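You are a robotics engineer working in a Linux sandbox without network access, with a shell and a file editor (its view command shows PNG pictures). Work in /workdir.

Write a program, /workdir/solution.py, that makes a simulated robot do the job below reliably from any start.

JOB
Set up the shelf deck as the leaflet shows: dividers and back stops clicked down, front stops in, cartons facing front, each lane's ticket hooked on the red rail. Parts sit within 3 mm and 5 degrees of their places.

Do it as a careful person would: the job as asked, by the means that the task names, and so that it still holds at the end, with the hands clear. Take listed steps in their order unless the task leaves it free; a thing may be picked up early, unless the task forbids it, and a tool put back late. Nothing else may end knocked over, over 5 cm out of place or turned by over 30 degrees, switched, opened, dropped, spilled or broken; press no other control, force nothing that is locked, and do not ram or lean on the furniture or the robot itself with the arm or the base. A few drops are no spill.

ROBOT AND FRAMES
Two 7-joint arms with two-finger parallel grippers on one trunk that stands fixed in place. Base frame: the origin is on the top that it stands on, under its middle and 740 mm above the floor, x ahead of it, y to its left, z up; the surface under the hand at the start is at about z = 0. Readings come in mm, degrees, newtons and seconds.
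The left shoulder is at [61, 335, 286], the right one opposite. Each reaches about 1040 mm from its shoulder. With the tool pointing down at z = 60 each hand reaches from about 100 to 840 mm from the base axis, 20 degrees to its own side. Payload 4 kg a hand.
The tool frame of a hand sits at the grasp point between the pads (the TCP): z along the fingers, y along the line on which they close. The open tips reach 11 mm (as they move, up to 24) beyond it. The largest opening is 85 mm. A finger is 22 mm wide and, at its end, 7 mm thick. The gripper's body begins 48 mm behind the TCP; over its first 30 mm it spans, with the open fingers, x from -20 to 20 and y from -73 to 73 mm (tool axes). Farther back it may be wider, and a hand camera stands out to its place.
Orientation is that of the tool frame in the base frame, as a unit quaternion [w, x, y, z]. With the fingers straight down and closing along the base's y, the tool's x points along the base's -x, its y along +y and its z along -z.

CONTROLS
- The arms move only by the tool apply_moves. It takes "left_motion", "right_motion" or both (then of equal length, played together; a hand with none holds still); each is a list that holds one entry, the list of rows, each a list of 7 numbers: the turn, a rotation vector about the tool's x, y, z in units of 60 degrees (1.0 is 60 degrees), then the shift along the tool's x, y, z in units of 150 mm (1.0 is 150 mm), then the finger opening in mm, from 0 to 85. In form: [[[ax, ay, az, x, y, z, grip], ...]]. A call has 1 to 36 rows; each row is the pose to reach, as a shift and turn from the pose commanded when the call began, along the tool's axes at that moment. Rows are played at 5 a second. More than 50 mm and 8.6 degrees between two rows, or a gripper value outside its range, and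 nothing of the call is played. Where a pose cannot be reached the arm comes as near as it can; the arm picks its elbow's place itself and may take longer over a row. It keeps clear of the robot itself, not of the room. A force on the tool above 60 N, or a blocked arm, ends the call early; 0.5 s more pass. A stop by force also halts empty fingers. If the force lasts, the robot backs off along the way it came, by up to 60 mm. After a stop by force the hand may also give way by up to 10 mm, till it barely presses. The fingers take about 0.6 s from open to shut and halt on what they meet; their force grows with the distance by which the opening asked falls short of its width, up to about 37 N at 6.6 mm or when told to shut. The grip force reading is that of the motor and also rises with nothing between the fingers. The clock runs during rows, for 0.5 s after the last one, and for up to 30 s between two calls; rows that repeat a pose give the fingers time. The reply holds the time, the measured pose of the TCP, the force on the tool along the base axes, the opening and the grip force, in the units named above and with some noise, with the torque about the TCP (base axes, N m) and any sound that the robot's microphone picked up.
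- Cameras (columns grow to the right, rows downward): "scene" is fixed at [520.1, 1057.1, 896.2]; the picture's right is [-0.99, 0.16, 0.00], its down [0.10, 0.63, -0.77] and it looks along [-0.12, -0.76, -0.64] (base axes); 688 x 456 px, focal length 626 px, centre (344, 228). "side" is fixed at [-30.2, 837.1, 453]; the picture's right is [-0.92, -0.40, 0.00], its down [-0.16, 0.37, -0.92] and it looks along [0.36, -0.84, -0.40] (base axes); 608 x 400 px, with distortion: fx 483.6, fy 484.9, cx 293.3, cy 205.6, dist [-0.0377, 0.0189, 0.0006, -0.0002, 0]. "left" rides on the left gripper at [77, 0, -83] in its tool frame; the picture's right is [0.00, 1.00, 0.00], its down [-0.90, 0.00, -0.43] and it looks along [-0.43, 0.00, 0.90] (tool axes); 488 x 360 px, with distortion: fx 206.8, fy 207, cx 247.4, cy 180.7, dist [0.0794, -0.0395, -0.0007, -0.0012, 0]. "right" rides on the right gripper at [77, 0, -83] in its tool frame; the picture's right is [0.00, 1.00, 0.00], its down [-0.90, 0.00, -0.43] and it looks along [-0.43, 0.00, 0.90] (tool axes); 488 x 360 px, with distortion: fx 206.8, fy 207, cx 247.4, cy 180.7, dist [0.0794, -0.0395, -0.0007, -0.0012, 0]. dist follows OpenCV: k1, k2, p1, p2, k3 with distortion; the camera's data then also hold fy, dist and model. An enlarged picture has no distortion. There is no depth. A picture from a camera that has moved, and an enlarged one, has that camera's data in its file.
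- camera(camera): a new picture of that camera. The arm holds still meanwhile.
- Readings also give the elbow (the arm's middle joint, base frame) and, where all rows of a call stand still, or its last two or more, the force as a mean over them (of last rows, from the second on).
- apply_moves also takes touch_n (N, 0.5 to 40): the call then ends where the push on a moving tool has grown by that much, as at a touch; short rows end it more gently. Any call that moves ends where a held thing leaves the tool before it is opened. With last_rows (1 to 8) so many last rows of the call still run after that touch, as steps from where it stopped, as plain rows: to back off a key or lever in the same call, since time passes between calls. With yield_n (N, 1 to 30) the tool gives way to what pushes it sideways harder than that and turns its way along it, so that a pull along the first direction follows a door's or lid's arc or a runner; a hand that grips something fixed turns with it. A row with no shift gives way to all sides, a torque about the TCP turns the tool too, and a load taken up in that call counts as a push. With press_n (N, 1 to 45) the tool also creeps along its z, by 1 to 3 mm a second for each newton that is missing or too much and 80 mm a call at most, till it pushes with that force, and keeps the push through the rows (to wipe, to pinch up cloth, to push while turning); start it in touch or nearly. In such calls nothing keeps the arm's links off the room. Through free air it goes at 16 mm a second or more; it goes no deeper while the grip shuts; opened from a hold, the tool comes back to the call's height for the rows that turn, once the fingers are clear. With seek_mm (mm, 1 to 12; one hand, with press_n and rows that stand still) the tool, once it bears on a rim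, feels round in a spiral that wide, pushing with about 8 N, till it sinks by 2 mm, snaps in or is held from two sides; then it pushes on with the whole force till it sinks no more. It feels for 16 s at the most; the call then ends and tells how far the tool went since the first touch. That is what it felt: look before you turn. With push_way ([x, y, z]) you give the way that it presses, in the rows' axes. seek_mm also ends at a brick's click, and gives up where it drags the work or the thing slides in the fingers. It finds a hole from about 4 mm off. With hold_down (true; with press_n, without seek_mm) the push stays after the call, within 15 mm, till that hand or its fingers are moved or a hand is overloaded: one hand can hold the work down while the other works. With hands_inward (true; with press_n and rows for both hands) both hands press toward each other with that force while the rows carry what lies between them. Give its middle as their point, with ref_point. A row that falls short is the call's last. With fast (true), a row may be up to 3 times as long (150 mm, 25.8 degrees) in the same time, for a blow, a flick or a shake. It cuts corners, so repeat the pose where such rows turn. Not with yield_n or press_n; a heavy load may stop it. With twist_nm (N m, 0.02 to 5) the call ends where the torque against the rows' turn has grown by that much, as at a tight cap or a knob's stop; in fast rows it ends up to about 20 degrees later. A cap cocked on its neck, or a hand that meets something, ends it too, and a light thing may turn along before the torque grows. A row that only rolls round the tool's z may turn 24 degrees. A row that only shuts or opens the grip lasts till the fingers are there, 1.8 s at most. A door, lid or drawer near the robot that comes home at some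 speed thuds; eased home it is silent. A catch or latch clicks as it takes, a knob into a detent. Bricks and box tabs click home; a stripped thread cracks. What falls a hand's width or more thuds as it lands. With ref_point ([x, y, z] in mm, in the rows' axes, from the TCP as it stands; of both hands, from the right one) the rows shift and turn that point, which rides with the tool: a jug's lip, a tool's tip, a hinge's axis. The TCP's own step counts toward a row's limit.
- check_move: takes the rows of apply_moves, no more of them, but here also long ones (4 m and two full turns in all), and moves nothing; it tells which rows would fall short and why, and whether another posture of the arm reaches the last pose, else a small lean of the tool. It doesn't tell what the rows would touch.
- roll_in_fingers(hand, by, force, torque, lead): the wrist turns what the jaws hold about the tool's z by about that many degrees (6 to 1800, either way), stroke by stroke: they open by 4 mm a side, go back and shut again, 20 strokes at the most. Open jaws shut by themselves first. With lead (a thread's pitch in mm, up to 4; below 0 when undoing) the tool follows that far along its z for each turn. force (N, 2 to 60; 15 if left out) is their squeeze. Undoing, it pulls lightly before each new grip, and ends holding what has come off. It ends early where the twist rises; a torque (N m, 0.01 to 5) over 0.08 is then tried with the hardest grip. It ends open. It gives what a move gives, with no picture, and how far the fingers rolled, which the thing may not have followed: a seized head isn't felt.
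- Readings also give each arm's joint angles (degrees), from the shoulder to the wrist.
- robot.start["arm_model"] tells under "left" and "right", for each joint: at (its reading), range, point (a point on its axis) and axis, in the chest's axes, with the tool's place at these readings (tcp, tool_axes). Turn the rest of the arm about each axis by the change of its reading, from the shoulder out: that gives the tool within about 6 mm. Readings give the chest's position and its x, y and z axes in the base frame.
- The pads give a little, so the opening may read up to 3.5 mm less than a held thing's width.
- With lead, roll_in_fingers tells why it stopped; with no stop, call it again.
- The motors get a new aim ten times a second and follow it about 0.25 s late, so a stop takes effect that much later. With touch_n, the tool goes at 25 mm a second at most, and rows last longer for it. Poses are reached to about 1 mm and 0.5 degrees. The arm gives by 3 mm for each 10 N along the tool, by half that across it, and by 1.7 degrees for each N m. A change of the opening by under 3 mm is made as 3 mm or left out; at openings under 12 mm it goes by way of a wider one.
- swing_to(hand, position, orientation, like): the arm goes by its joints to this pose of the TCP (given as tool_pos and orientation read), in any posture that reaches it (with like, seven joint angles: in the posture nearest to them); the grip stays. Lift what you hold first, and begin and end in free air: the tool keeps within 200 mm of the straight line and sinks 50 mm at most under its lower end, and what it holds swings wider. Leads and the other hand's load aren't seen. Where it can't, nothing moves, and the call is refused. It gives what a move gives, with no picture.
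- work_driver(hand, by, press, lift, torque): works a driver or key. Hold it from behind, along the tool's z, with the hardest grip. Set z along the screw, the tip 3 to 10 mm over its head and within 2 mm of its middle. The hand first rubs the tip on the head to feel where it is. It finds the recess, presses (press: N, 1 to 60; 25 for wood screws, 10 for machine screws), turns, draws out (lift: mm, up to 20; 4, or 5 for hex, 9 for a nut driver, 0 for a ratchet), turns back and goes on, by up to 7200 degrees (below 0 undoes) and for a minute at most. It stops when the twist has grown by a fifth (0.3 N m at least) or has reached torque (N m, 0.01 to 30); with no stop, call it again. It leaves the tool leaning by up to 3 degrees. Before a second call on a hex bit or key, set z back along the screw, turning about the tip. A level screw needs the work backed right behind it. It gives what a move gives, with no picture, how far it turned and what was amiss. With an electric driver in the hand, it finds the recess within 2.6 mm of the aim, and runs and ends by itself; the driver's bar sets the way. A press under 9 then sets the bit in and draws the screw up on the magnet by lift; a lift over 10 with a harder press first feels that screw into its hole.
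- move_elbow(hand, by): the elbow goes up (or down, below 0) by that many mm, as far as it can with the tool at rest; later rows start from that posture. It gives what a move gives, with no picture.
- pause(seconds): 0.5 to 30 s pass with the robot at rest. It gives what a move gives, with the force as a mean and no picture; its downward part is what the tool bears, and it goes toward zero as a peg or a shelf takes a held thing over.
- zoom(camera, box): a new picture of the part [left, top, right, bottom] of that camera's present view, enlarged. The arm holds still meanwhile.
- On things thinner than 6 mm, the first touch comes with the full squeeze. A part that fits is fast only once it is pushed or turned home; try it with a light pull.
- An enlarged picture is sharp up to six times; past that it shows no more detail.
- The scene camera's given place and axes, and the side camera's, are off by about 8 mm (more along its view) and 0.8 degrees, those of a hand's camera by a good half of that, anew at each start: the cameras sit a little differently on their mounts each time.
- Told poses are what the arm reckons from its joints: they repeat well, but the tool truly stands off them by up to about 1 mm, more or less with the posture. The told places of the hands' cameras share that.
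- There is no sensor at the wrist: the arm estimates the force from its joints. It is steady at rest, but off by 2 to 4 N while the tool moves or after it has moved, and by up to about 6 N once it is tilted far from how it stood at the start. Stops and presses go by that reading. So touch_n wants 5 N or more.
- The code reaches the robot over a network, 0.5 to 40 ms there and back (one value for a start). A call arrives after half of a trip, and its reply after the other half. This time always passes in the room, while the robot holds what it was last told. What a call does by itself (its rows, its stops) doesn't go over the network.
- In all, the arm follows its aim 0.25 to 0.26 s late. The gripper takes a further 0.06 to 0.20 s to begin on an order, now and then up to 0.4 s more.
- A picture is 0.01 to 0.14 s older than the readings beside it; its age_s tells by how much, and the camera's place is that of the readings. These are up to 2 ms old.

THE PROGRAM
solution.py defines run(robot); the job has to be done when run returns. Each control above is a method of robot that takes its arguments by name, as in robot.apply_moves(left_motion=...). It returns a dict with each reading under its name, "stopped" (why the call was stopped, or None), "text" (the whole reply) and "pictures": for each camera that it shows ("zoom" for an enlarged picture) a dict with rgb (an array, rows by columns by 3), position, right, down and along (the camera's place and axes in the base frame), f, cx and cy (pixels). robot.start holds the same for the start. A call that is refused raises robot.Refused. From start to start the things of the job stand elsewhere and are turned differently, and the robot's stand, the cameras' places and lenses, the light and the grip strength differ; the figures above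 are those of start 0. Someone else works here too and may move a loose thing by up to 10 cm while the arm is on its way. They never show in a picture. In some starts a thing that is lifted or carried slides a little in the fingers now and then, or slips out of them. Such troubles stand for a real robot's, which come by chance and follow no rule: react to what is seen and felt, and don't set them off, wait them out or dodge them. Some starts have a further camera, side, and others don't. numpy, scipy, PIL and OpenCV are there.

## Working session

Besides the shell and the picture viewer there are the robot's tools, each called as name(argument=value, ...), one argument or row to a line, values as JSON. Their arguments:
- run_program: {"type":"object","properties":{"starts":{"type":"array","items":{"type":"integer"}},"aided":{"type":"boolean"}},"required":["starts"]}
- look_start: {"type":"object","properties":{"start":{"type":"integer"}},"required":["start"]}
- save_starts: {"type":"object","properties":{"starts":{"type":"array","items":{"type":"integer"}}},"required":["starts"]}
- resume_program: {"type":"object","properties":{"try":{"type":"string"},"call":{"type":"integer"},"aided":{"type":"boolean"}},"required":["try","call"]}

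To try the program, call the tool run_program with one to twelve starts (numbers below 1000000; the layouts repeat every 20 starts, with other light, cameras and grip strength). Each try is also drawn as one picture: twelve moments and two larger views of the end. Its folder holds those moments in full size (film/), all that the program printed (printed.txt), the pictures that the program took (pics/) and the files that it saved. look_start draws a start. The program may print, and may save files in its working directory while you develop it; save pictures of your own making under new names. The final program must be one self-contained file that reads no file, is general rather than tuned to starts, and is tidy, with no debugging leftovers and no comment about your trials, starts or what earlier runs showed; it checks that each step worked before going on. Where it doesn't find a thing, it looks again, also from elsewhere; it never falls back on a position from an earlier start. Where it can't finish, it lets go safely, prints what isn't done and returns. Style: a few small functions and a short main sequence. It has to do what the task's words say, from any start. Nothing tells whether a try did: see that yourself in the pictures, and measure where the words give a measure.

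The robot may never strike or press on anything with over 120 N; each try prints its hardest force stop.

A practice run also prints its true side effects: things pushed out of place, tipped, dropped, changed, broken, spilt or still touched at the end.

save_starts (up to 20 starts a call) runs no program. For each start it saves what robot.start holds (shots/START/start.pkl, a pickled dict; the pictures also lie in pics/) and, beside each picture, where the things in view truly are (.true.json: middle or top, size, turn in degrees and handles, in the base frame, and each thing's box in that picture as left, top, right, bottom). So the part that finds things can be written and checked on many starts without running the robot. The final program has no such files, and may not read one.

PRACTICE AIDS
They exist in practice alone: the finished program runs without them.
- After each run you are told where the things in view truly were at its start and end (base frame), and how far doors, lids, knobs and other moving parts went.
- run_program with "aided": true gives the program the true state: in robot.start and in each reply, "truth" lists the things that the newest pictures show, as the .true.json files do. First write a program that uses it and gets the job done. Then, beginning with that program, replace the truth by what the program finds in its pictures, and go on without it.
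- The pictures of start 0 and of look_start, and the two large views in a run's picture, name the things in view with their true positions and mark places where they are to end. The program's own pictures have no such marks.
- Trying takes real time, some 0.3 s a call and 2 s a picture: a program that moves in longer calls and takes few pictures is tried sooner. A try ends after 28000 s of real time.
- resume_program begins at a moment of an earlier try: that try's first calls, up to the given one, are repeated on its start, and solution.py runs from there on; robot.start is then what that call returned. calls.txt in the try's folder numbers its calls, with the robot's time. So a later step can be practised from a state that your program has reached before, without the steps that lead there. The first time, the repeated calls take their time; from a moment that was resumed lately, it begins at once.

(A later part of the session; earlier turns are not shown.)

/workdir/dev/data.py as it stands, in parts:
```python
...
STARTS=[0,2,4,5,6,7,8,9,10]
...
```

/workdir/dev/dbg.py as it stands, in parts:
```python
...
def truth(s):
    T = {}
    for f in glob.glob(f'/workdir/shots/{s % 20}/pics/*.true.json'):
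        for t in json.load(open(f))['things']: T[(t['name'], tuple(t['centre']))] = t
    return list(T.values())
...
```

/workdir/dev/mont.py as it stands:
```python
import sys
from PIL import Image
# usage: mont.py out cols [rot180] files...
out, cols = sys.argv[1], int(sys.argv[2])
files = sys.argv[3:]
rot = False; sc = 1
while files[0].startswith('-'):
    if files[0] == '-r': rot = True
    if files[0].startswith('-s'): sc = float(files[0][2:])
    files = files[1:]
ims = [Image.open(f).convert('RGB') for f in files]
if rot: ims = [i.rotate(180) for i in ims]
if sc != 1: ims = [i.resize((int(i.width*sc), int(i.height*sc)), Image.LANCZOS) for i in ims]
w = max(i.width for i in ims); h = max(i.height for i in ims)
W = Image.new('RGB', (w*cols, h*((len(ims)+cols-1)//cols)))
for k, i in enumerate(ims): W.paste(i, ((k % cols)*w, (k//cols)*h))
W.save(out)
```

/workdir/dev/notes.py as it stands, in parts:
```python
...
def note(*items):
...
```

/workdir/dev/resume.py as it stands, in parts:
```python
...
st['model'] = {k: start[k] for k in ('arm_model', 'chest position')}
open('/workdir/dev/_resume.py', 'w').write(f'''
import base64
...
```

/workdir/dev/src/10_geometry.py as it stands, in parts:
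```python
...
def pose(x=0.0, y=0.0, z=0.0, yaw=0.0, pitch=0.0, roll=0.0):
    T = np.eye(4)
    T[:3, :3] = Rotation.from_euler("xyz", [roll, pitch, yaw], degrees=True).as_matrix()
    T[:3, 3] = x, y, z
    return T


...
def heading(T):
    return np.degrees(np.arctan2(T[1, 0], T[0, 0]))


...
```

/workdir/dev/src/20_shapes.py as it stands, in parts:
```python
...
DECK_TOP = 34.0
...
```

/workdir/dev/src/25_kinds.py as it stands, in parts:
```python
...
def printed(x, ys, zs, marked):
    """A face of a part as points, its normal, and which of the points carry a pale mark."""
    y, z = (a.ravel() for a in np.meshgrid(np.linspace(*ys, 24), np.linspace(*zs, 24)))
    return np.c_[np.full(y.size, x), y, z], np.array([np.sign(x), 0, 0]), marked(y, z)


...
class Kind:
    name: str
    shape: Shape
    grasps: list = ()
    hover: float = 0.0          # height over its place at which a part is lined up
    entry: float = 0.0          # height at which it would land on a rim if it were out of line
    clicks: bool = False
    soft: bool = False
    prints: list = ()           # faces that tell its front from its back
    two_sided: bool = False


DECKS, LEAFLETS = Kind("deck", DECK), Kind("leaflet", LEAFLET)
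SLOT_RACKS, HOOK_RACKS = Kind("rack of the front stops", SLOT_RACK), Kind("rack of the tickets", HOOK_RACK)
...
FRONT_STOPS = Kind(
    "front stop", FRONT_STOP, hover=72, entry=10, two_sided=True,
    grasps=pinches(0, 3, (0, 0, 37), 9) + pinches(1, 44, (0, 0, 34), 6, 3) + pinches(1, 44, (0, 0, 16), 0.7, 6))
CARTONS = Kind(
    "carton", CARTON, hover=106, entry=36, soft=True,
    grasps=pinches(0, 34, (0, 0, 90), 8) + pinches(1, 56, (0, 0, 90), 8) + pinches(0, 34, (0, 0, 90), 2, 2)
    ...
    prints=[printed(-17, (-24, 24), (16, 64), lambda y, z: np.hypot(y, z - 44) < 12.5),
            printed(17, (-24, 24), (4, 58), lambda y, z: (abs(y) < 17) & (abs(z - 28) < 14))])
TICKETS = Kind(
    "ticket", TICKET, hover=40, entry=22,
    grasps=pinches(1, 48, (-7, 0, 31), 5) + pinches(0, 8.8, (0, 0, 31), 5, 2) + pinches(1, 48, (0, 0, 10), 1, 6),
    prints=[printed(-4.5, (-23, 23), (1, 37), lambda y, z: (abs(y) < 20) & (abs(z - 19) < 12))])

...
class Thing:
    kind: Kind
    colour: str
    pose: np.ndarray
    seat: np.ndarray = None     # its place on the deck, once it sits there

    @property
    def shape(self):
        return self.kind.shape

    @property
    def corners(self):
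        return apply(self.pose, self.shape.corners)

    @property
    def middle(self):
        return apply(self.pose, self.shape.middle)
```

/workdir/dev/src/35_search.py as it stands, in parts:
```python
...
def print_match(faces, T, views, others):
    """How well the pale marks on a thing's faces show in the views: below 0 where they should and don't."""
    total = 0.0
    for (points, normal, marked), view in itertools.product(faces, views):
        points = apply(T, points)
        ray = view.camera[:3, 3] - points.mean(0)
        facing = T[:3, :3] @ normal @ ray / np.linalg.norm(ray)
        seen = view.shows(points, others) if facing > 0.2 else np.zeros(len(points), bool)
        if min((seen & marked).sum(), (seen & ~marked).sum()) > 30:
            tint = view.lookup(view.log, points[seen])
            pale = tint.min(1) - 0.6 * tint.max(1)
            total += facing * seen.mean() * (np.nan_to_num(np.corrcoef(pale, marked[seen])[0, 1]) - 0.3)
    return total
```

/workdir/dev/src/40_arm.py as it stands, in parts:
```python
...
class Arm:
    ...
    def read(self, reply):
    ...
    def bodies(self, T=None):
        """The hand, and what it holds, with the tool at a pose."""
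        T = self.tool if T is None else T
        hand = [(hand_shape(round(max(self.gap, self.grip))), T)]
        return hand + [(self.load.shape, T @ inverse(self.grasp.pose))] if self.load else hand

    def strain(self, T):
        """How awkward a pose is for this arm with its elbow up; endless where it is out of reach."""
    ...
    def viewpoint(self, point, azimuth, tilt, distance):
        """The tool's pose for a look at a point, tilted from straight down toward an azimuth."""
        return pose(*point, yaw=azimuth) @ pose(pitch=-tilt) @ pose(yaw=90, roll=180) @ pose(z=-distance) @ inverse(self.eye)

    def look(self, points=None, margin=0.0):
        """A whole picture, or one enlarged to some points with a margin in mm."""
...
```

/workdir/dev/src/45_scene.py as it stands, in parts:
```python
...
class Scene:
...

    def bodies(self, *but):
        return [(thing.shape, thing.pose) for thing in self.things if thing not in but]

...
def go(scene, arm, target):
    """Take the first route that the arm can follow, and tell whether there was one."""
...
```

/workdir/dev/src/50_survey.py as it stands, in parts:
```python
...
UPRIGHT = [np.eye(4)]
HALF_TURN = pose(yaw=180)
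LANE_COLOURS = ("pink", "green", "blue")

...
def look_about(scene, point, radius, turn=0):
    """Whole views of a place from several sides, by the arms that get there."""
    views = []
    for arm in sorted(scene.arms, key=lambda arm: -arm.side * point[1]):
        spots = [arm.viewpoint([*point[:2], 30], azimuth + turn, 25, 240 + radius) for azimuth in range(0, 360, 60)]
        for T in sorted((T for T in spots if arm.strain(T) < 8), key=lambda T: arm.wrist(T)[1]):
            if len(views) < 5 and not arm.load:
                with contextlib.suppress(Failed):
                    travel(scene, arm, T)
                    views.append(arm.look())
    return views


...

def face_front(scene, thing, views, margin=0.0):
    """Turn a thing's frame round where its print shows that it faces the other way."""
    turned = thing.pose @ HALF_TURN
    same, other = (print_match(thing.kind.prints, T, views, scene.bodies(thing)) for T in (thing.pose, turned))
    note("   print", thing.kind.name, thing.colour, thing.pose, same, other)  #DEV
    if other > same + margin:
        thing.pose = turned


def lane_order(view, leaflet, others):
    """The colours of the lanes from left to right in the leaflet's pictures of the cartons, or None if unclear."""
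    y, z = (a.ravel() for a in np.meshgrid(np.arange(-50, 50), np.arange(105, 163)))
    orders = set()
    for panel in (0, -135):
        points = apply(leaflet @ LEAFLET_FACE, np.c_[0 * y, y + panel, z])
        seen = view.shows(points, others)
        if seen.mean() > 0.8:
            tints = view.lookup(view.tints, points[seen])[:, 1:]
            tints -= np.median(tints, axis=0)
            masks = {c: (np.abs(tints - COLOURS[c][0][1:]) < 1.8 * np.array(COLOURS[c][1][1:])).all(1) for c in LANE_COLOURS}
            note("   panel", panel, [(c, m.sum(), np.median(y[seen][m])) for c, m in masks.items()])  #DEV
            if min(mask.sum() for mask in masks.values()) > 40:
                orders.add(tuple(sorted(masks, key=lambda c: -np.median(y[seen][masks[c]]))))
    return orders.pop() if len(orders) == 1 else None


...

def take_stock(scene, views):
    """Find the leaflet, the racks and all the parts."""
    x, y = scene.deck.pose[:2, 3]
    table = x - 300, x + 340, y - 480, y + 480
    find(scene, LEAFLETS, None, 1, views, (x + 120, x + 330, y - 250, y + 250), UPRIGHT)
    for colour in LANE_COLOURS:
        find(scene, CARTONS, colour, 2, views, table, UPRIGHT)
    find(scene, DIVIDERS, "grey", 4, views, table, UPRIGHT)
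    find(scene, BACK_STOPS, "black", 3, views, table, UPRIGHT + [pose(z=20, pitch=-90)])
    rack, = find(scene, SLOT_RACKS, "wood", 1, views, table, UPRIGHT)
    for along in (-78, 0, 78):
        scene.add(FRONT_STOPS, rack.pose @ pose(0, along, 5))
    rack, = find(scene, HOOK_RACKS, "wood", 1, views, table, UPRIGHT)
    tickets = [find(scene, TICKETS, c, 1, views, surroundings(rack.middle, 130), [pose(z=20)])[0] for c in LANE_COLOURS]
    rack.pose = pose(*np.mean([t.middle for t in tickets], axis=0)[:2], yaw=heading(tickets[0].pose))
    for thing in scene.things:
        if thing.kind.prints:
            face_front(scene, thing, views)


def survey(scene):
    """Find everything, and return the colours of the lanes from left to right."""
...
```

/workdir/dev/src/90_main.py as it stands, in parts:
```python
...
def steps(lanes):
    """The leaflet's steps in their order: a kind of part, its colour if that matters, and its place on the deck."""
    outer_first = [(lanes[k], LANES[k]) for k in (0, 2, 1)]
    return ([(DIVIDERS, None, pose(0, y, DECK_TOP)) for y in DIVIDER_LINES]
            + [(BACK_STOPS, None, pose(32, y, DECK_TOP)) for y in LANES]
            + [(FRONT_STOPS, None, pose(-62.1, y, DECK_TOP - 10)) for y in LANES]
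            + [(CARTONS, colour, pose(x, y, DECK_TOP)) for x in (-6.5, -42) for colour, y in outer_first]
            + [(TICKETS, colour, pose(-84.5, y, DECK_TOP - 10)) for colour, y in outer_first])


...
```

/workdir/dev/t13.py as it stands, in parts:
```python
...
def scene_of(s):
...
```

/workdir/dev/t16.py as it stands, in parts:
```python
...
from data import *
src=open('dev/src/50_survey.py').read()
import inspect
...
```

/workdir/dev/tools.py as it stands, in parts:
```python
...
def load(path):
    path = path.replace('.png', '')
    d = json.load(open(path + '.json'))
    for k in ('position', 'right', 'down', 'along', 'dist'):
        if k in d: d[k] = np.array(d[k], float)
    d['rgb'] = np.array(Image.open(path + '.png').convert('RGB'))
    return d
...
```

View /workdir/view/a.png

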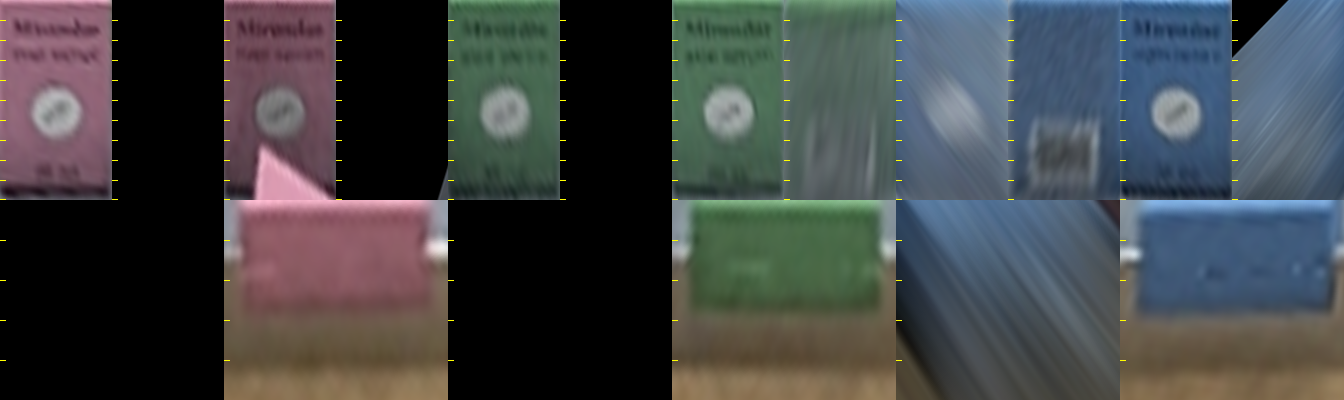

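```bash
cd /workdir && python3 -c "
import cv2; im=cv2.imread('runs/012_start0/film.png'); print(im.shape)
h=im.shape[0]; cv2.imwrite('view/a.png', im[int(h*0.55):])"; ls runs/012_start0/film; cat shots/0/pics/000_scene.true.json | head -c 1500
```

```text
(1000, 1280, 3)
00_0s.png
01_29s.png
02_55s.png
03_92s.png
04_118s.png
05_149s.png
06_186s.png
07_233s.png
08_290s.png
09_380s.png
10_470s.png
11_568s.png
{"time_s": 0.0, "things": [{"name": "front stop", "centre": [304.0, -169.0, 28.0], "size": [44.0, 3.0, 46.0], "yaw": -76.0, "tilt": 0, "foot_top_z": [5.0, 51.0], "box": [344, 164, 352, 185]}, {"name": "serum carton", "centre": [538.0, -181.0, 50.0], "size": [56.0, 34.0, 100.0], "yaw": -91.0, "tilt": 0, "foot_top_z": [0.0, 100.0], "box": [240, 149, 258, 198]}, {"name": "serum carton", "centre": [613.0, -150.0, 50.0], "size": [56.0, 34.0, 100.0], "yaw": -68.0, "tilt": 0, "foot_top_z": [0.0, 100.0], "box": [204, 158, 230, 192]}, {"name": "price ticket", "centre": [199.0, -210.0, 39.0], "size": [48.0, 9.0, 38.0], "yaw": -103.0, "tilt": 0, "foot_top_z": [20.0, 58.0], "box": [385, 147, 389, 165]}, {"name": "front stop", "centre": [323.0, -244.0, 28.0], "size": [44.0, 3.0, 46.0], "yaw": -76.0, "tilt": 0, "foot_top_z": [5.0, 51.0], "box": [332, 148, 339, 168]}, {"name": "serum carton", "centre": [431.0, -123.0, 50.0], "size": [56.0, 34.0, 100.0], "yaw": -97.0, "tilt": 0, "foot_top_z": [0.0, 100.0], "box": [289, 159, 306, 208]}, {"name": "serum carton", "centre": [561.0, -275.0, 50.0], "size": [56.0, 34.0, 100.0], "yaw": -96.0, "tilt": 0, "foot_top_z": [0.0, 100.0], "box": [229, 130, 247, 176]}, {"name": "price ticket", "centre": [181.0, -286.0, 39.0], "size": [48.0, 9.0, 38.0], "yaw": -103.0, "tilt": 0, "foot_top_z": [20.0, 58.0], "box": [386, 131, 390, 147]}, {"name": "front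 stop", "centre": [343.0, -320.0, 28.0], "size": [44.0, 3.0, 46.0], "yaw": -76.0, "tilt": 0, "foot_top_z": [5.
```

View /workdir/view/a.png

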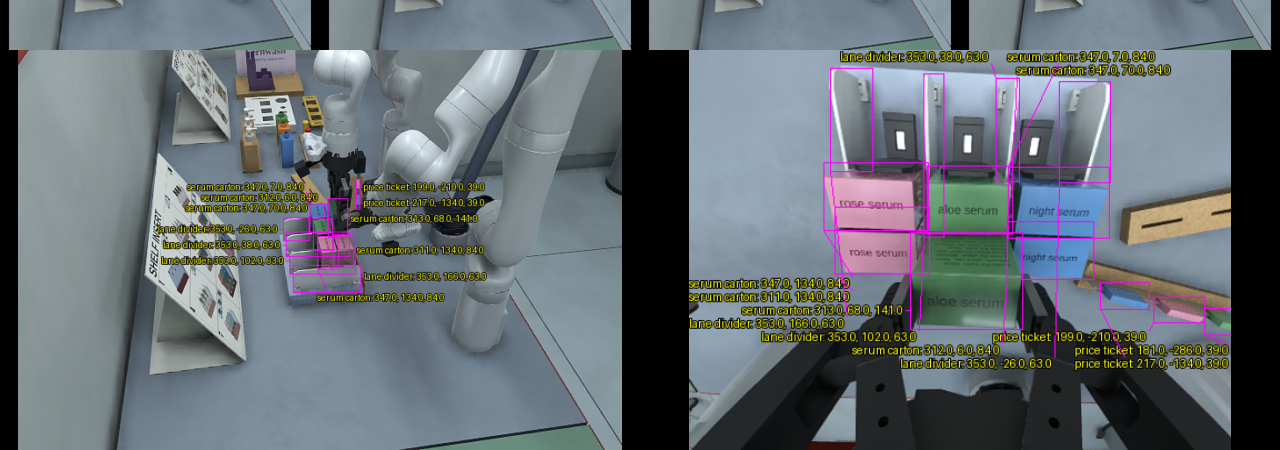

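```bash
cd /workdir && ls runs/003_start0/pics runs/005_start0/pics runs/002_start16/pics | grep -v json | tr '\n' ' '; ls view | head -60 | tr '\n' ' '
```

```text
runs/002_start16/pics: 000_left.png 000_right.png 000_scene.png 000_side.png  runs/003_start0/pics: 000_left.png 000_right.png 000_scene.png 000_side.png 002_left.png 003_zoom.png 004_zoom.png 005_zoom.png 006_zoom.png 007_zoom.png 008_zoom.png 009_zoom.png 010_zoom.png 011_zoom.png 012_zoom.png 013_zoom.png  runs/005_start0/pics: 000_left.png 000_right.png 000_scene.png 000_side.png 003_left.png 004_zoom.png 007_left.png 008_zoom.png 010_left.png 011_zoom.png 013_left.png 014_zoom.png 017_left.png 018_zoom.png 020_left.png 021_zoom.png 023_left.png 024_zoom.png 027_left.png 028_zoom.png 030_left.png 033_left.png 034_zoom.png 035_zoom.png 036_zoom.png 038_left.png 039_zoom.png 040_zoom.png 041_zoom.png 043_left.png 044_zoom.png 045_zoom.png 046_zoom.png 049_left.png 050_zoom.png 051_zoom.png 052_zoom.png 054_left.png 055_zoom.png 056_zoom.png 057_zoom.png 061_right.png 062_zoom.png 063_zoom.png 064_zoom.png 067_right.png 068_zoom.png 069_zoom.png 070_zoom.png 072_right.png 073_zoom.png 074_zoom.png 075_zoom.png 078_right.png 079_zoom.png 080_zoom.png 081_zoom.png 083_right.png 084_zoom.png 085_zoom.png 086_zoom.png 088_right.png 089_zoom.png 090_zoom.png 091_zoom.png 094_right.png 095_zoom.png 096_zoom.png 097_zoom.png a.png b.png c.png cal_010_0.pkl cal_010_10.pkl cal_010_2.pkl cal_010_4.pkl cal_010_5.pkl cal_010_6.pkl cal_010_7.pkl cal_010_8.pkl cal_010_9.pkl hands0.png hands1.png o1.txt o2.txt scenes0.png scenes1.png scenes2.png things_0.pkl things_7.pkl 
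```

```bash
cd /workdir && python3 dev/mont.py view/a.png 3 runs/003_start0/pics/00[5-9]_zoom.png runs/003_start0/pics/01[0-3]_zoom.png
```

```text
(no output)
```

View /workdir/view/a.png

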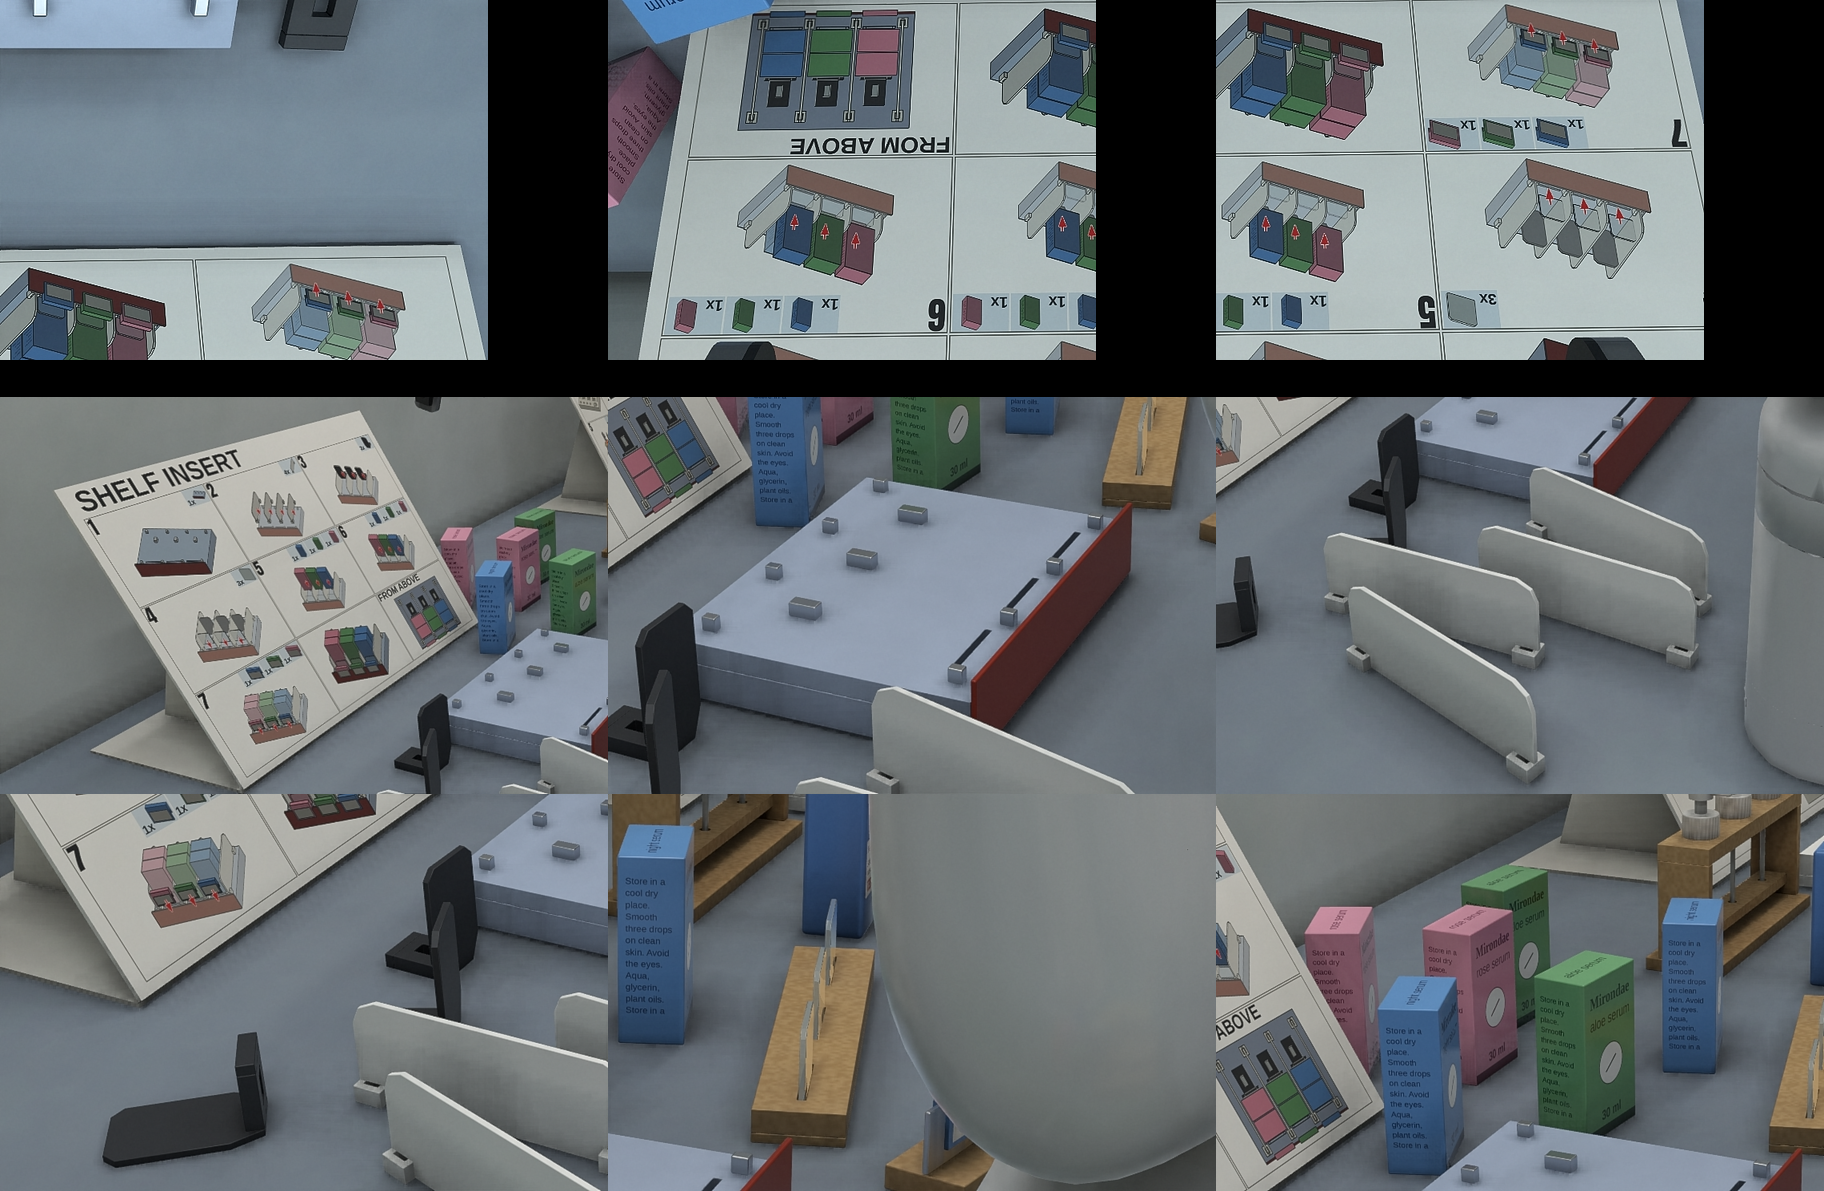

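```bash
cd /workdir && python3 - <<'E'
import cv2,numpy as np
im=cv2.imread('runs/003_start0/pics/006_zoom.png')
c=cv2.resize(im[0:140,115:330],None,fx=6,fy=6,interpolation=cv2.INTER_CUBIC); c=(255*(c/255.)**0.7).astype(np.uint8)
cv2.imwrite('view/a.png',c)
E
```

```text
(no output)
```

View /workdir/view/a.png

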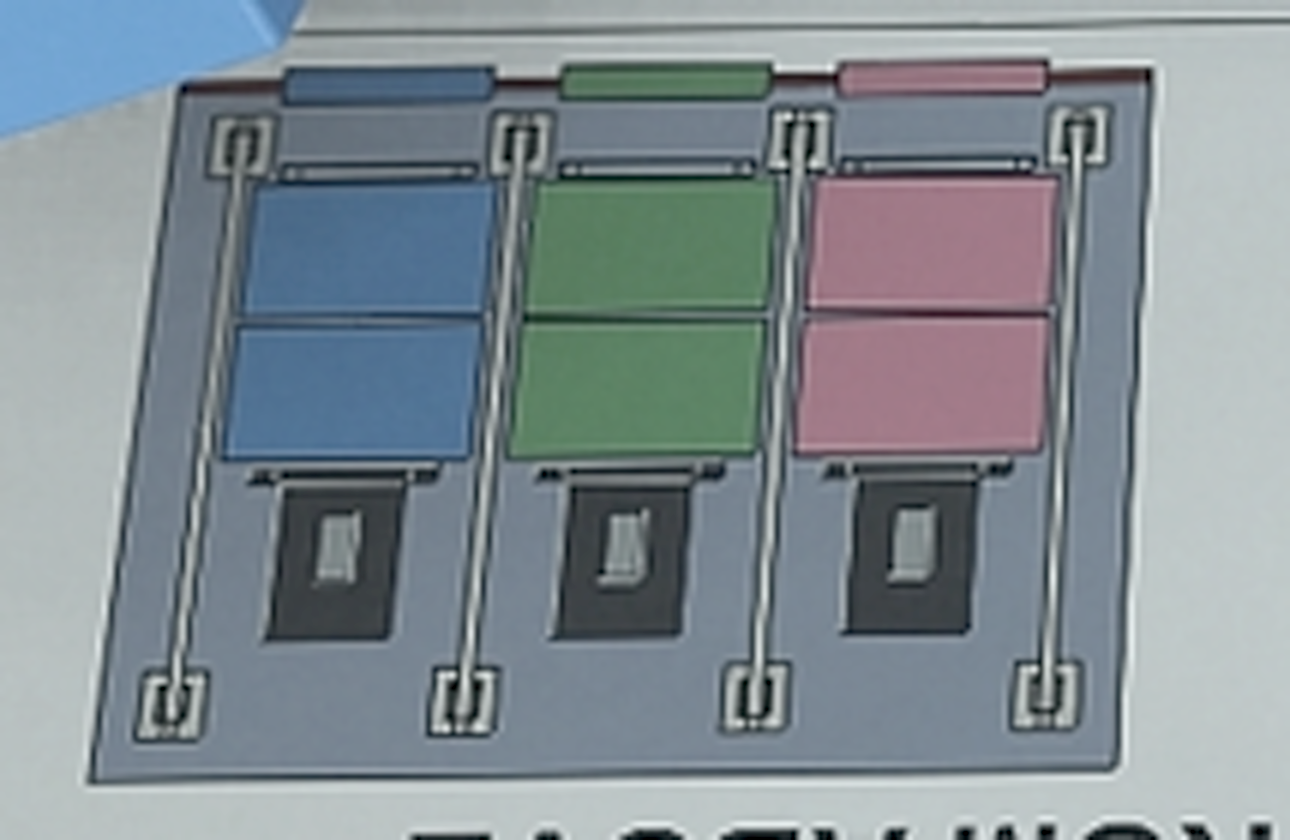

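```bash
cd /workdir && cat dev/t14.py | head -40; sed -n 1,60p dev/t13.py; grep -E "  go left" runs/012_start0/log.txt | cut -c1-150 | tail -22
```

```text
import sys; sys.path.insert(0,'dev')
from t13 import *
sc=scene_of(0); part=[t for t in sc.things if t.kind is DIVIDERS][0]
L,R=sc.arms; R.tool=R.rest; part.pose=sc.deck.pose@pose(0,96,62); L.tool=pose(355,166,121,180,-10)@DOWN; L.load=part; L.grasp=Grasp(inverse(part.pose)@L.tool,3); L.gap=3; L.grip=0
for az in range(0,360,20):
    T=R.viewpoint(part.middle,az,62,330); hand=hand_shape(85),T
    print(az,xyz(T@DOWN).round(),round(R.strain(T),1),R.wrist(T).round(),gap_between(*hand,sc.bodies(),25),gap_between(*hand,L.bodies(),60))
"""offline planning through all steps on the survey runs"""
import sys; sys.path.insert(0,'dev')
import dbg, warnings; warnings.filterwarnings('ignore')
from data import *
def show(v):
    if isinstance(v, np.ndarray) and v.shape == (4, 4): v = xyz(v)
    if isinstance(v, (np.ndarray, tuple, list)): return "[" + " ".join(show(a) for a in v) + "]"
    return "%.0f" % v if isinstance(v, (float, np.floating)) and abs(v)>=10 else "%.1f" % v if isinstance(v, (float, np.floating)) else str(v)
def nt(*a):
    if a[0]=='plan': print(' '.join(show(v) for v in a[1:]),end=' ')
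dbg.note=nt
KINDS={k.name:k for k in vars(dbg).values() if isinstance(k,Kind)}
def scene_of(s):
    cache=f'view/things_{s}.pkl'
    sc=Scene(NS(start=pickle.load(open(f'shots/{s}/start.pkl','rb'))))
    if not os.path.exists(cache):
        D,w,z=survey(s); sc.deck=sc.add(DECKS,D[0]); take_stock(sc,w['left'][:6]+w['right'])
        pickle.dump([(t.kind.name,t.colour,t.pose) for t in sc.things],open(cache,'wb')); sc.things=[]
    for n,c,T in pickle.load(open(cache,'rb')): sc.add(KINDS[n],T,c)
    sc.deck=sc.things[0]
    return sc
if __name__=='__main__':
  for s in map(int,sys.argv[1:]):
    sc=scene_of(s); print('==',s)
    for kind,colour,place in steps(LANE_COLOURS):
        seat=sc.deck.pose@place; t=time.time()
        parts = [t for t in sc.things if t.kind is kind and t.seat is None and colour in (None, t.colour)]
        goals = [(0, seat)] + kind.two_sided * [(0, seat @ HALF_TURN)] + kind.soft * [(6, raised(seat, 13))]
        try: part=plan(sc,parts,goals).part
        except Failed as e: print(e,end=' '); part=parts[0]
        part.pose=part.seat=seat; print('%.1fs'%(time.time()-t))
  66 c68  105.4   go left [312.5 345.0 145.7] 27 [0.87 0.17] [49.7 -1.12] [15.5 15.0 22.5 126.2 -5.8 50.2 10.7] 691.9
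  76 c76  114.6   go left [355.7 166.1 121.1] 13 [0.37 0.16] [49.4 21.9] [35.0 25.6 13.6 114.5 -12.6 50.3 -13.4] 665.1
  94 c91  130.6   go left [268.8 405.2 145.7] 7 [0.96 0.27] [46.0 -23.9] [5.5 10.3 21.7 133.0 2.00 45.7 31.4] 698.9
 104 c99  140.7   go left [356.2 102.0 120.7] 16 [0.93 0.19] [52.4 28.5] [39.1 28.8 9.0 108.1 -12.0 53.0 -22.7] 654.0
 118 c112 153.1   go left [231.9 236.3 145.7] 5 [0.53 0.22] [46.4 9.0] [32.5 8.0 7.7 135.3 -3.7 46.5 -6.0] 702.0
 132 c120 164.7   go left [355.1 38.0 120.7] 23 [1.18 0.29] [54.8 35.1] [41.3 32.4 2.30 101.1 -9.4 54.7 -33.1] 641.0
 153 c135 183.9   go left [227.2 303.0 146.5] 8 [1.37 0.18] [54.7 3.1] [13.4 13.0 8.1 132.4 -3.1 54.8 0.60] 696.1
 167 c143 194.2   go left [358.2 -26.8 120.3] 17 [2.17 0.38] [70.0 35.6] [41.1 42.8 -0.50 83.4 -13.6 69.7 -35.2] 594.8
 191 c159 212.6   go left [407.6 225.9 144.2] 15 [1.08 0.29] [44.2 -73.7] [2.10 21.8 -18.5 115.2 9.5 44.5 64.7] 677.2
 201 c167 221.3   go left [367.2 133.9 173.7] 10 [0.69 0.41] [49.9 -56.9] [14.4 19.3 -23.1 112.4 9.6 50.4 47.7] 684.0
 226 c184 244.6   go left [373.3 283.6 152.1] 4 [0.70 0.41] [42.9 -58.0] [-4.1 15.2 -14.9 122.6 5.8 43.0 52.9] 692.1
 239 c192 254.2   go left [367.5 69.8 174.1] 14 [0.73 0.36] [51.6 -49.7] [20.1 23.9 -26.6 106.2 12.5 52.4 37.5] 671.9
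 259 c206 268.7   go left [422.5 382.0 152.4] 8 [1.81 0.13] [45.7 -60.0] [-17.9 20.6 -12.4 114.1 5.9 46.0 54.8] 680.0
 280 c215 284.2   go left [423.1 26.2 254.7] 39 [0.48 0.17] [76.1 91.9] [2.30 34.4 -3.6 105.3 -63.1 74.8 -92.7] 632.9
 300 c225 299.1   go left [340.0 400.0 330.0] 26 [0.62 0.26] [77.9 -13.4] [-15.5 -2.50 -1.00 104.6 -0.20 77.9 14.7] 705.9
 310 c230 307.6   go left [524.8 120.8 267.7] 11 [1.13 0.20] [103.5 49.5] [11.3 46.4 7.1 54.9 -31.2 105.0 -46.3] 574.8
 343 c254 333.1   go left [460.5 195.6 252.7] 5 [0.58 0.52] [104.0 26.6] [9.1 41.3 4.8 67.3 -18.5 104.8 -23.8] 602.1
 512 c339 457.7   go left [434.4 161.5 323.0] 9 [0.79 0.14] [90.6 56.8] [8.7 23.5 11.4 85.3 -34.6 93.1 -52.7] 670.8
 526 c349 470.2   go left [485.2 121.5 217.1] 5 [1.35 0.30] [91.6 44.0] [12.1 42.9 6.3 71.5 -29.9 93.2 -40.7] 594.0
 573 c382 511.4   go left [399.8 291.3 321.2] 6 [0.43 0.46] [96.5 41.5] [-5.8 21.2 14.5 89.4 -28.0 99.2 -36.4] 678.0
 609 c410 537.0   go left [399.3 162.7 322.4] 4 [0.59 0.44] [88.8 55.6] [7.8 19.1 9.2 91.9 -33.1 90.7 -52.3] 683.0
 626 c420 551.0   go left [280.4 183.5 217.1] 9 [1.01 0.34] [51.1 55.2] [4.3 -2.00 14.6 142.1 -48.6 51.6 -54.7] 706.1
```

```bash
cd /workdir && python3 - <<'E'
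def sub(p,a,b):
    p='dev/src/'+p; s=open(p).read(); assert s.count(a)==1,(p,a,s.count(a)); open(p,'w').write(s.replace(a,b))
sub('25_kinds.py','''    entry: float = 0.0          # height at which it would land on a rim if it were out of line
''','''    shy: float = 0.0            # how far toward the front it is held at that height
    entry: float = 0.0          # height at which it would land on a rim if it were out of line
''')
sub('25_kinds.py','hover=72, entry=10,','hover=72, entry=12,')
sub('25_kinds.py','hover=106, entry=36,','hover=106, shy=3, entry=34,')
sub('25_kinds.py','hover=40, entry=22,','hover=40, shy=8, entry=11,')
sub('25_kinds.py','(abs(y) < 17) & (abs(z - 28) < 14)','(abs(y) < 17) & (abs(z - 23) < 17)')
sub('25_kinds.py','printed(17, (-24, 24), (4, 58)','printed(17, (-24, 24), (6, 64)')
sub('25_kinds.py','which of the points carry a pale mark','which of the points lie on a white label')
sub('35_search.py','''            pale = tint.min(1) - 0.6 * tint.max(1)
''','''            pale = tint.min(1) - tint.max(1)
''')
sub('35_search.py',"How well the pale marks on","How well the colourless labels on")
sub('90_main.py','pose(-62.1, y, DECK_TOP - 10)','pose(-62.1, y, DECK_TOP - 12)')
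sub('90_main.py','(-6.5, -42)','(-6.7, -42.2)')
E
cat > dev/t18.py <<'E'
import sys; sys.path.insert(0,'dev')
from t13 import *
for s in STARTS:
    sc=scene_of(s); D,w,z=survey(s); V=w['left'][:6]+w['right']; tr=truth(s); out=[]
    for t in sc.things:
        if t.kind.prints:
            b=min(tr,key=lambda t_:np.linalg.norm(t.middle[:2]-t_['centre'][:2])); T=t.pose if abs((heading(t.pose)-b['yaw']-90+180)%360-180)<90 else t.pose@HALF_TURN
            out.append('%s%s %.1f/%.1f'%(t.kind.name[0],t.colour[0],*(print_match(t.kind.prints,U,V,sc.bodies(t)) for U in (T,T@HALF_TURN))))
    print(s,' '.join(out), round(heading(T)))
E
python3 dev/t18.py; python3 - <<'E'
import glob,json
for s in range(20):
    T={}
    for f in glob.glob(f'/workdir/shots/{s}/pics/*.true.json'):
        for t in json.load(open(f))['things']: T[(t['name'],tuple(t['centre']))]=t
    print(s,[t['yaw']+90 for t in T.values() if 'ticket' in t['name']][:1],[t['yaw']+90 for t in T.values() if 'carton' in t['name']],end=' | ')
E
```

```text
0 cp 0.8/-0.4 cp 1.0/-0.4 cg 0.8/-0.4 cg 0.8/-0.4 cb 0.3/-0.2 cb 0.8/-0.3 tp 0.0/-0.3 tg 0.0/-0.3 tb 0.0/-0.4 -13
2 cp 0.2/-0.2 cp 1.0/-0.3 cg 0.5/-0.6 cg 0.3/-0.4 cb 0.4/-0.1 cb 0.8/-0.9 tp 0.0/-0.6 tg 0.0/-0.2 tb 0.0/-1.0 -11
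4 cp 1.1/-0.5 cp -0.1/-0.1 cg 0.4/-0.2 cg -0.0/-0.2 cb 0.8/-0.4 cb 0.3/-0.2 tp 0.0/-0.7 tg 0.0/-0.3 tb 0.0/-0.7 -15
5 cp 0.9/-0.5 cp 0.1/-0.1 cg 1.2/-0.4 cg 0.3/-0.2 cb 0.2/-0.1 cb 1.0/-0.4 tp 0.0/-1.1 tg 0.0/-1.1 tb 0.0/-1.0 20
6 cp 1.3/-0.8 cp 0.8/-0.5 cg 0.8/-0.2 cg 1.0/-0.1 cb 1.1/-0.8 cb 1.0/-0.9 tp 0.0/-0.8 tg 0.0/-0.7 tb 0.0/-0.0 26
7 cp 0.5/-0.3 cp 0.8/-0.4 cg 0.8/-0.5 cg -0.1/-0.0 cb 0.4/-0.1 cb 0.6/-0.3 tp 0.0/-0.9 tg 0.0/-0.6 tb 0.0/-0.7 4
8 cp 0.1/-0.1 cp 0.7/-0.3 cg 1.3/-0.6 cg 0.3/-0.1 cb 0.6/-0.2 cb 0.1/-0.1 tp 0.0/-0.6 tg 0.0/-0.0 tb 0.0/-0.9 6
9 cp 0.6/-0.2 cp 0.2/-0.2 cg 0.2/0.0 cg 1.0/-0.4 cb 1.1/-0.7 cb 0.4/-0.2 tp 0.0/-1.3 tg 0.0/-0.7 tb 0.0/-1.9 19
10 cp 0.9/-0.2 cp 0.1/-0.1 cg 0.7/-0.3 cg 0.9/-0.5 cb 1.2/-0.4 cb 0.5/-0.3 tp 0.0/-1.3 tg 0.0/-0.6 tb 0.0/-1.0 18
0 [-13.0] [-1.0, 22.0, -7.0, -6.0, 17.0, 18.0] | 1 [1.0] [-12.0, -21.0, -3.0, 22.0, 17.0, -1.0] | 2 [-11.0] [10.0, -29.0, -13.0, 8.0, 24.0, -5.0] | 3 [6.0] [31.0, -9.0, -12.0, -39.0, -30.0, -26.0] | 4 [-14.0] [7.0, -22.0, 0.0, -2.0, 4.0, -3.0] | 5 [20.0] [-5.0, 24.0, 23.0, -28.0, 9.0, -4.0] | 6 [29.0] [-35.0, 3.0, 3.0, -3.0, -24.0, -14.0] | 7 [4.0] [-11.0, -10.0, 14.0, -15.0, 0.0, 0.0] | 8 [6.0] [-8.0, 18.0, 0.0, -31.0, 24.0, 35.0] | 9 [20.0] [0.0, 20.0, -2.0, -12.0, 256.0, 14.0] | 10 [19.0] [-6.0, -10.0, -16.0, -3.0, -12.0, -9.0] | 11 [-4.0] [-1.0, -10.0, -22.0, -4.0, -10.0, -17.0] | 12 [-23.0] [11.0, -33.0, 19.0, -4.0, 20.0, 28.0] | 13 [-4.0] [-30.0, 19.0, -5.0, 10.0, -4.0, 1.0] | 14 [4.0] [2.0, -3.0, -16.0, 0.0, 14.0, 23.0] | 15 [-31.0] [-6.0, -37.0, 14.0, -1.0, 30.0, -13.0] | 16 [24.0] [-30.0, 29.0, -14.0, -4.0, 13.0, 16.0] | 17 [-29.0] [12.0, -1.0, -29.0, 6.0, -14.0, 34.0] | 18 [6.0] [-9.0, -37.0, 11.0, -26.0, 4.0, -2.0] | 19 [-2.0] [0.0, -27.0, -9.0, -11.0, 19.0, -8.0] | 
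```

```bash
cd /workdir && cat > dev/sub.py <<'E'
def sub(p,a,b):
    p='/workdir/dev/src/'+p; s=open(p).read(); assert s.count(a)==1,(p,a,s.count(a)); open(p,'w').write(s.replace(a,b))
def block(p,start,end,new):
    """replace from the line starting with `start` up to (not including) the text `end` (None: end of file)"""
    p='/workdir/dev/src/'+p; s=open(p).read(); assert s.count(start)==1,(p,start,s.count(start)); i=s.index(start)
    j=len(s) if end is None else s.index(end,i+len(start)); open(p,'w').write(s[:i]+new+s[j:])
E
python3 - <<'E'
import sys; sys.path.insert(0,'/workdir/dev')
from sub import *
sub('25_kinds.py','''    prints: list = ()           # faces that tell its front from its back
''','''    prints: list = ()           # faces that tell its front from its back
    flips: list = ()            # half turns after which its outline looks the same
''')
sub('25_kinds.py','''DECKS, LEAFLETS =''','''HALF_TURN = pose(yaw=180)
DECKS, LEAFLETS =''')
sub('50_survey.py','HALF_TURN = pose(yaw=180)\n','')
sub('25_kinds.py','''(abs(z - 23) < 17))])''','''(abs(z - 23) < 17))],
    flips=[pose(), HALF_TURN, pose(z=100, roll=180), pose(z=100, roll=180) @ HALF_TURN])''')
sub('25_kinds.py','''(abs(z - 19) < 12))])''','''(abs(z - 19) < 12))],
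    flips=[pose(), HALF_TURN])''')
sub('25_kinds.py','''once it sits there
''','''once it sits there
    proof: np.ndarray = None    # how well each of its flips agrees with the print seen so far
''')
block('50_survey.py','def face_front','def lane_order','''def face_front(scene, thing, views):
    """Flip a thing's frame to agree with its print in these and earlier views. Returns how sure that is."""
    poses = [thing.pose @ flip for flip in thing.kind.flips]
    if thing.proof is None:
        thing.proof = np.array([0.05 * T[0, 0] + 0.3 * T[2, 2] for T in poses])
    thing.proof += [print_match(thing.kind.prints, T, views, scene.bodies(thing)) for T in poses]
    best = thing.proof.argmax()
    thing.pose, thing.proof = poses[best], thing.proof[np.arange(len(poses)) ^ best]
    note("   print", thing.kind.name, thing.colour, thing.pose, best, thing.proof)  #DEV
    return thing.proof[0] - thing.proof[1:].max()


def make_sure_of_front(scene, thing, views):
    """Tell a thing's front from its back, with closer looks where the views leave that in doubt."""
    sure = face_front(scene, thing, views)
    for arm, turn in itertools.product(scene.nearest_first(thing.middle), (0, 180, 35, -35, 145, -145)):
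        T = arm.viewpoint(thing.middle, heading(thing.pose) + turn, 42, 330)
        if sure < 0.4 and not arm.load and arm.strain(T) < 5 and go(scene, arm, T):
            sure = face_front(scene, thing, [arm.look(thing.corners, 15)])


''')
sub('50_survey.py','''    for thing in scene.things:
        if thing.kind.prints:
            face_front(scene, thing, views)
''','')
sub('50_survey.py','''    take_stock(scene, views)
    return''','''    take_stock(scene, views)
    for thing in scene.things:
        if thing.kind.prints:
            make_sure_of_front(scene, thing, views)
    return''')
sub('50_survey.py','sorted(scene.arms, key=lambda arm: -arm.side * point[1])','scene.nearest_first(point)')
sub('45_scene.py','''    def bodies(self, *but):''','''    def nearest_first(self, point):
        return sorted(self.arms, key=lambda arm: -arm.side * point[1])

    def bodies(self, *but):''')
E
cat > dev/t18.py <<'E'
import sys; sys.path.insert(0,'dev')
from t13 import *
for s in STARTS:
    sc=scene_of(s); D,w,z=survey(s); V=w['left'][:6]+w['right']; tr=truth(s); out=[]
    for t in sc.things:
        if t.kind.prints:
            b=min(tr,key=lambda t_:np.linalg.norm(t.middle[:2]-t_['centre'][:2])); su=face_front(sc,t,V)
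            out.append('%s%s %.1f%s'%(t.kind.name[0],t.colour[0],su,'' if abs((heading(t.pose)-b['yaw']-90+180)%360-180)<90 and t.pose[2,2]>0 else ' WRONG'))
    print(s,' '.join(out))
E
python3 dev/t18.py; python3 - <<'E'
import glob,json
for f in glob.glob(f'/workdir/shots/9/pics/*.true.json'):
    for t in json.load(open(f))['things']:
        if 'carton' in t['name'] and t['yaw']>0: print(f,t)
E
```

```text
0 cp 1.3 cp 1.4 cg 1.4 cg 1.3 cb 0.5 cb 1.2 tp 0.4 tg 0.4 tb 0.5
2 cp 0.5 cp 1.4 cg 0.9 cg 0.8 cb 0.6 cb 1.2 tp 0.7 tg 0.3 tb 1.1
4 cp 1.5 cp 0.1 cg 0.7 cg 0.3 cb 1.2 cb 0.6 tp 0.8 tg 0.4 tb 0.8
5 cp 1.3 cp 0.3 cg 1.7 cg 0.6 cb 0.4 cb 1.5 tp 1.2 tg 1.2 tb 1.1
6 cp 1.8 cp 1.2 cg 1.1 cg 1.2 cb 1.5 cb 1.6 tp 0.9 tg 0.8 tb 0.1
7 cp 0.9 cp 1.2 cg 1.2 cg 0.0 cb 0.6 cb 0.9 tp 1.0 tg 0.7 tb 0.8
8 cp 0.3 cp 1.1 cg 1.6 cg 0.6 cb 0.9 cb 0.3 tp 0.7 tg 0.1 tb 1.0
9 cp 0.8 cp 0.5 cg 0.3 cg 1.5 cb 1.7 cb 0.7 tp 1.4 tg 0.8 tb 2.0
10 cp 1.2 cp 0.3 cg 1.1 cg 1.5 cb 1.6 cb 1.0 tp 1.4 tg 0.7 tb 1.1
/workdir/shots/9/pics/000_side.true.json {'name': 'serum carton', 'centre': [464.0, -185.0, 50.0], 'size': [56.0, 34.0, 100.0], 'yaw': 166.0, 'tilt': 0, 'foot_top_z': [0.0, 100.0], 'box': [330, 242, 375, 315]}
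/workdir/shots/9/pics/000_scene.true.json {'name': 'serum carton', 'centre': [464.0, -185.0, 50.0], 'size': [56.0, 34.0, 100.0], 'yaw': 166.0, 'tilt': 0, 'foot_top_z': [0.0, 100.0], 'box': [498, 235, 550, 297]}
/workdir/shots/9/pics/000_right.true.json {'name': 'serum carton', 'centre': [464.0, -185.0, 50.0], 'size': [56.0, 34.0, 100.0], 'yaw': 166.0, 'tilt': 0, 'foot_top_z': [0.0, 100.0], 'box': [229, 128, 258, 178]}
/workdir/shots/9/pics/000_left.true.json {'name': 'serum carton', 'centre': [464.0, -185.0, 50.0], 'size': [56.0, 34.0, 100.0], 'yaw': 166.0, 'tilt': 0, 'foot_top_z': [0.0, 100.0], 'box': [1, 136, 77, 182]}
```

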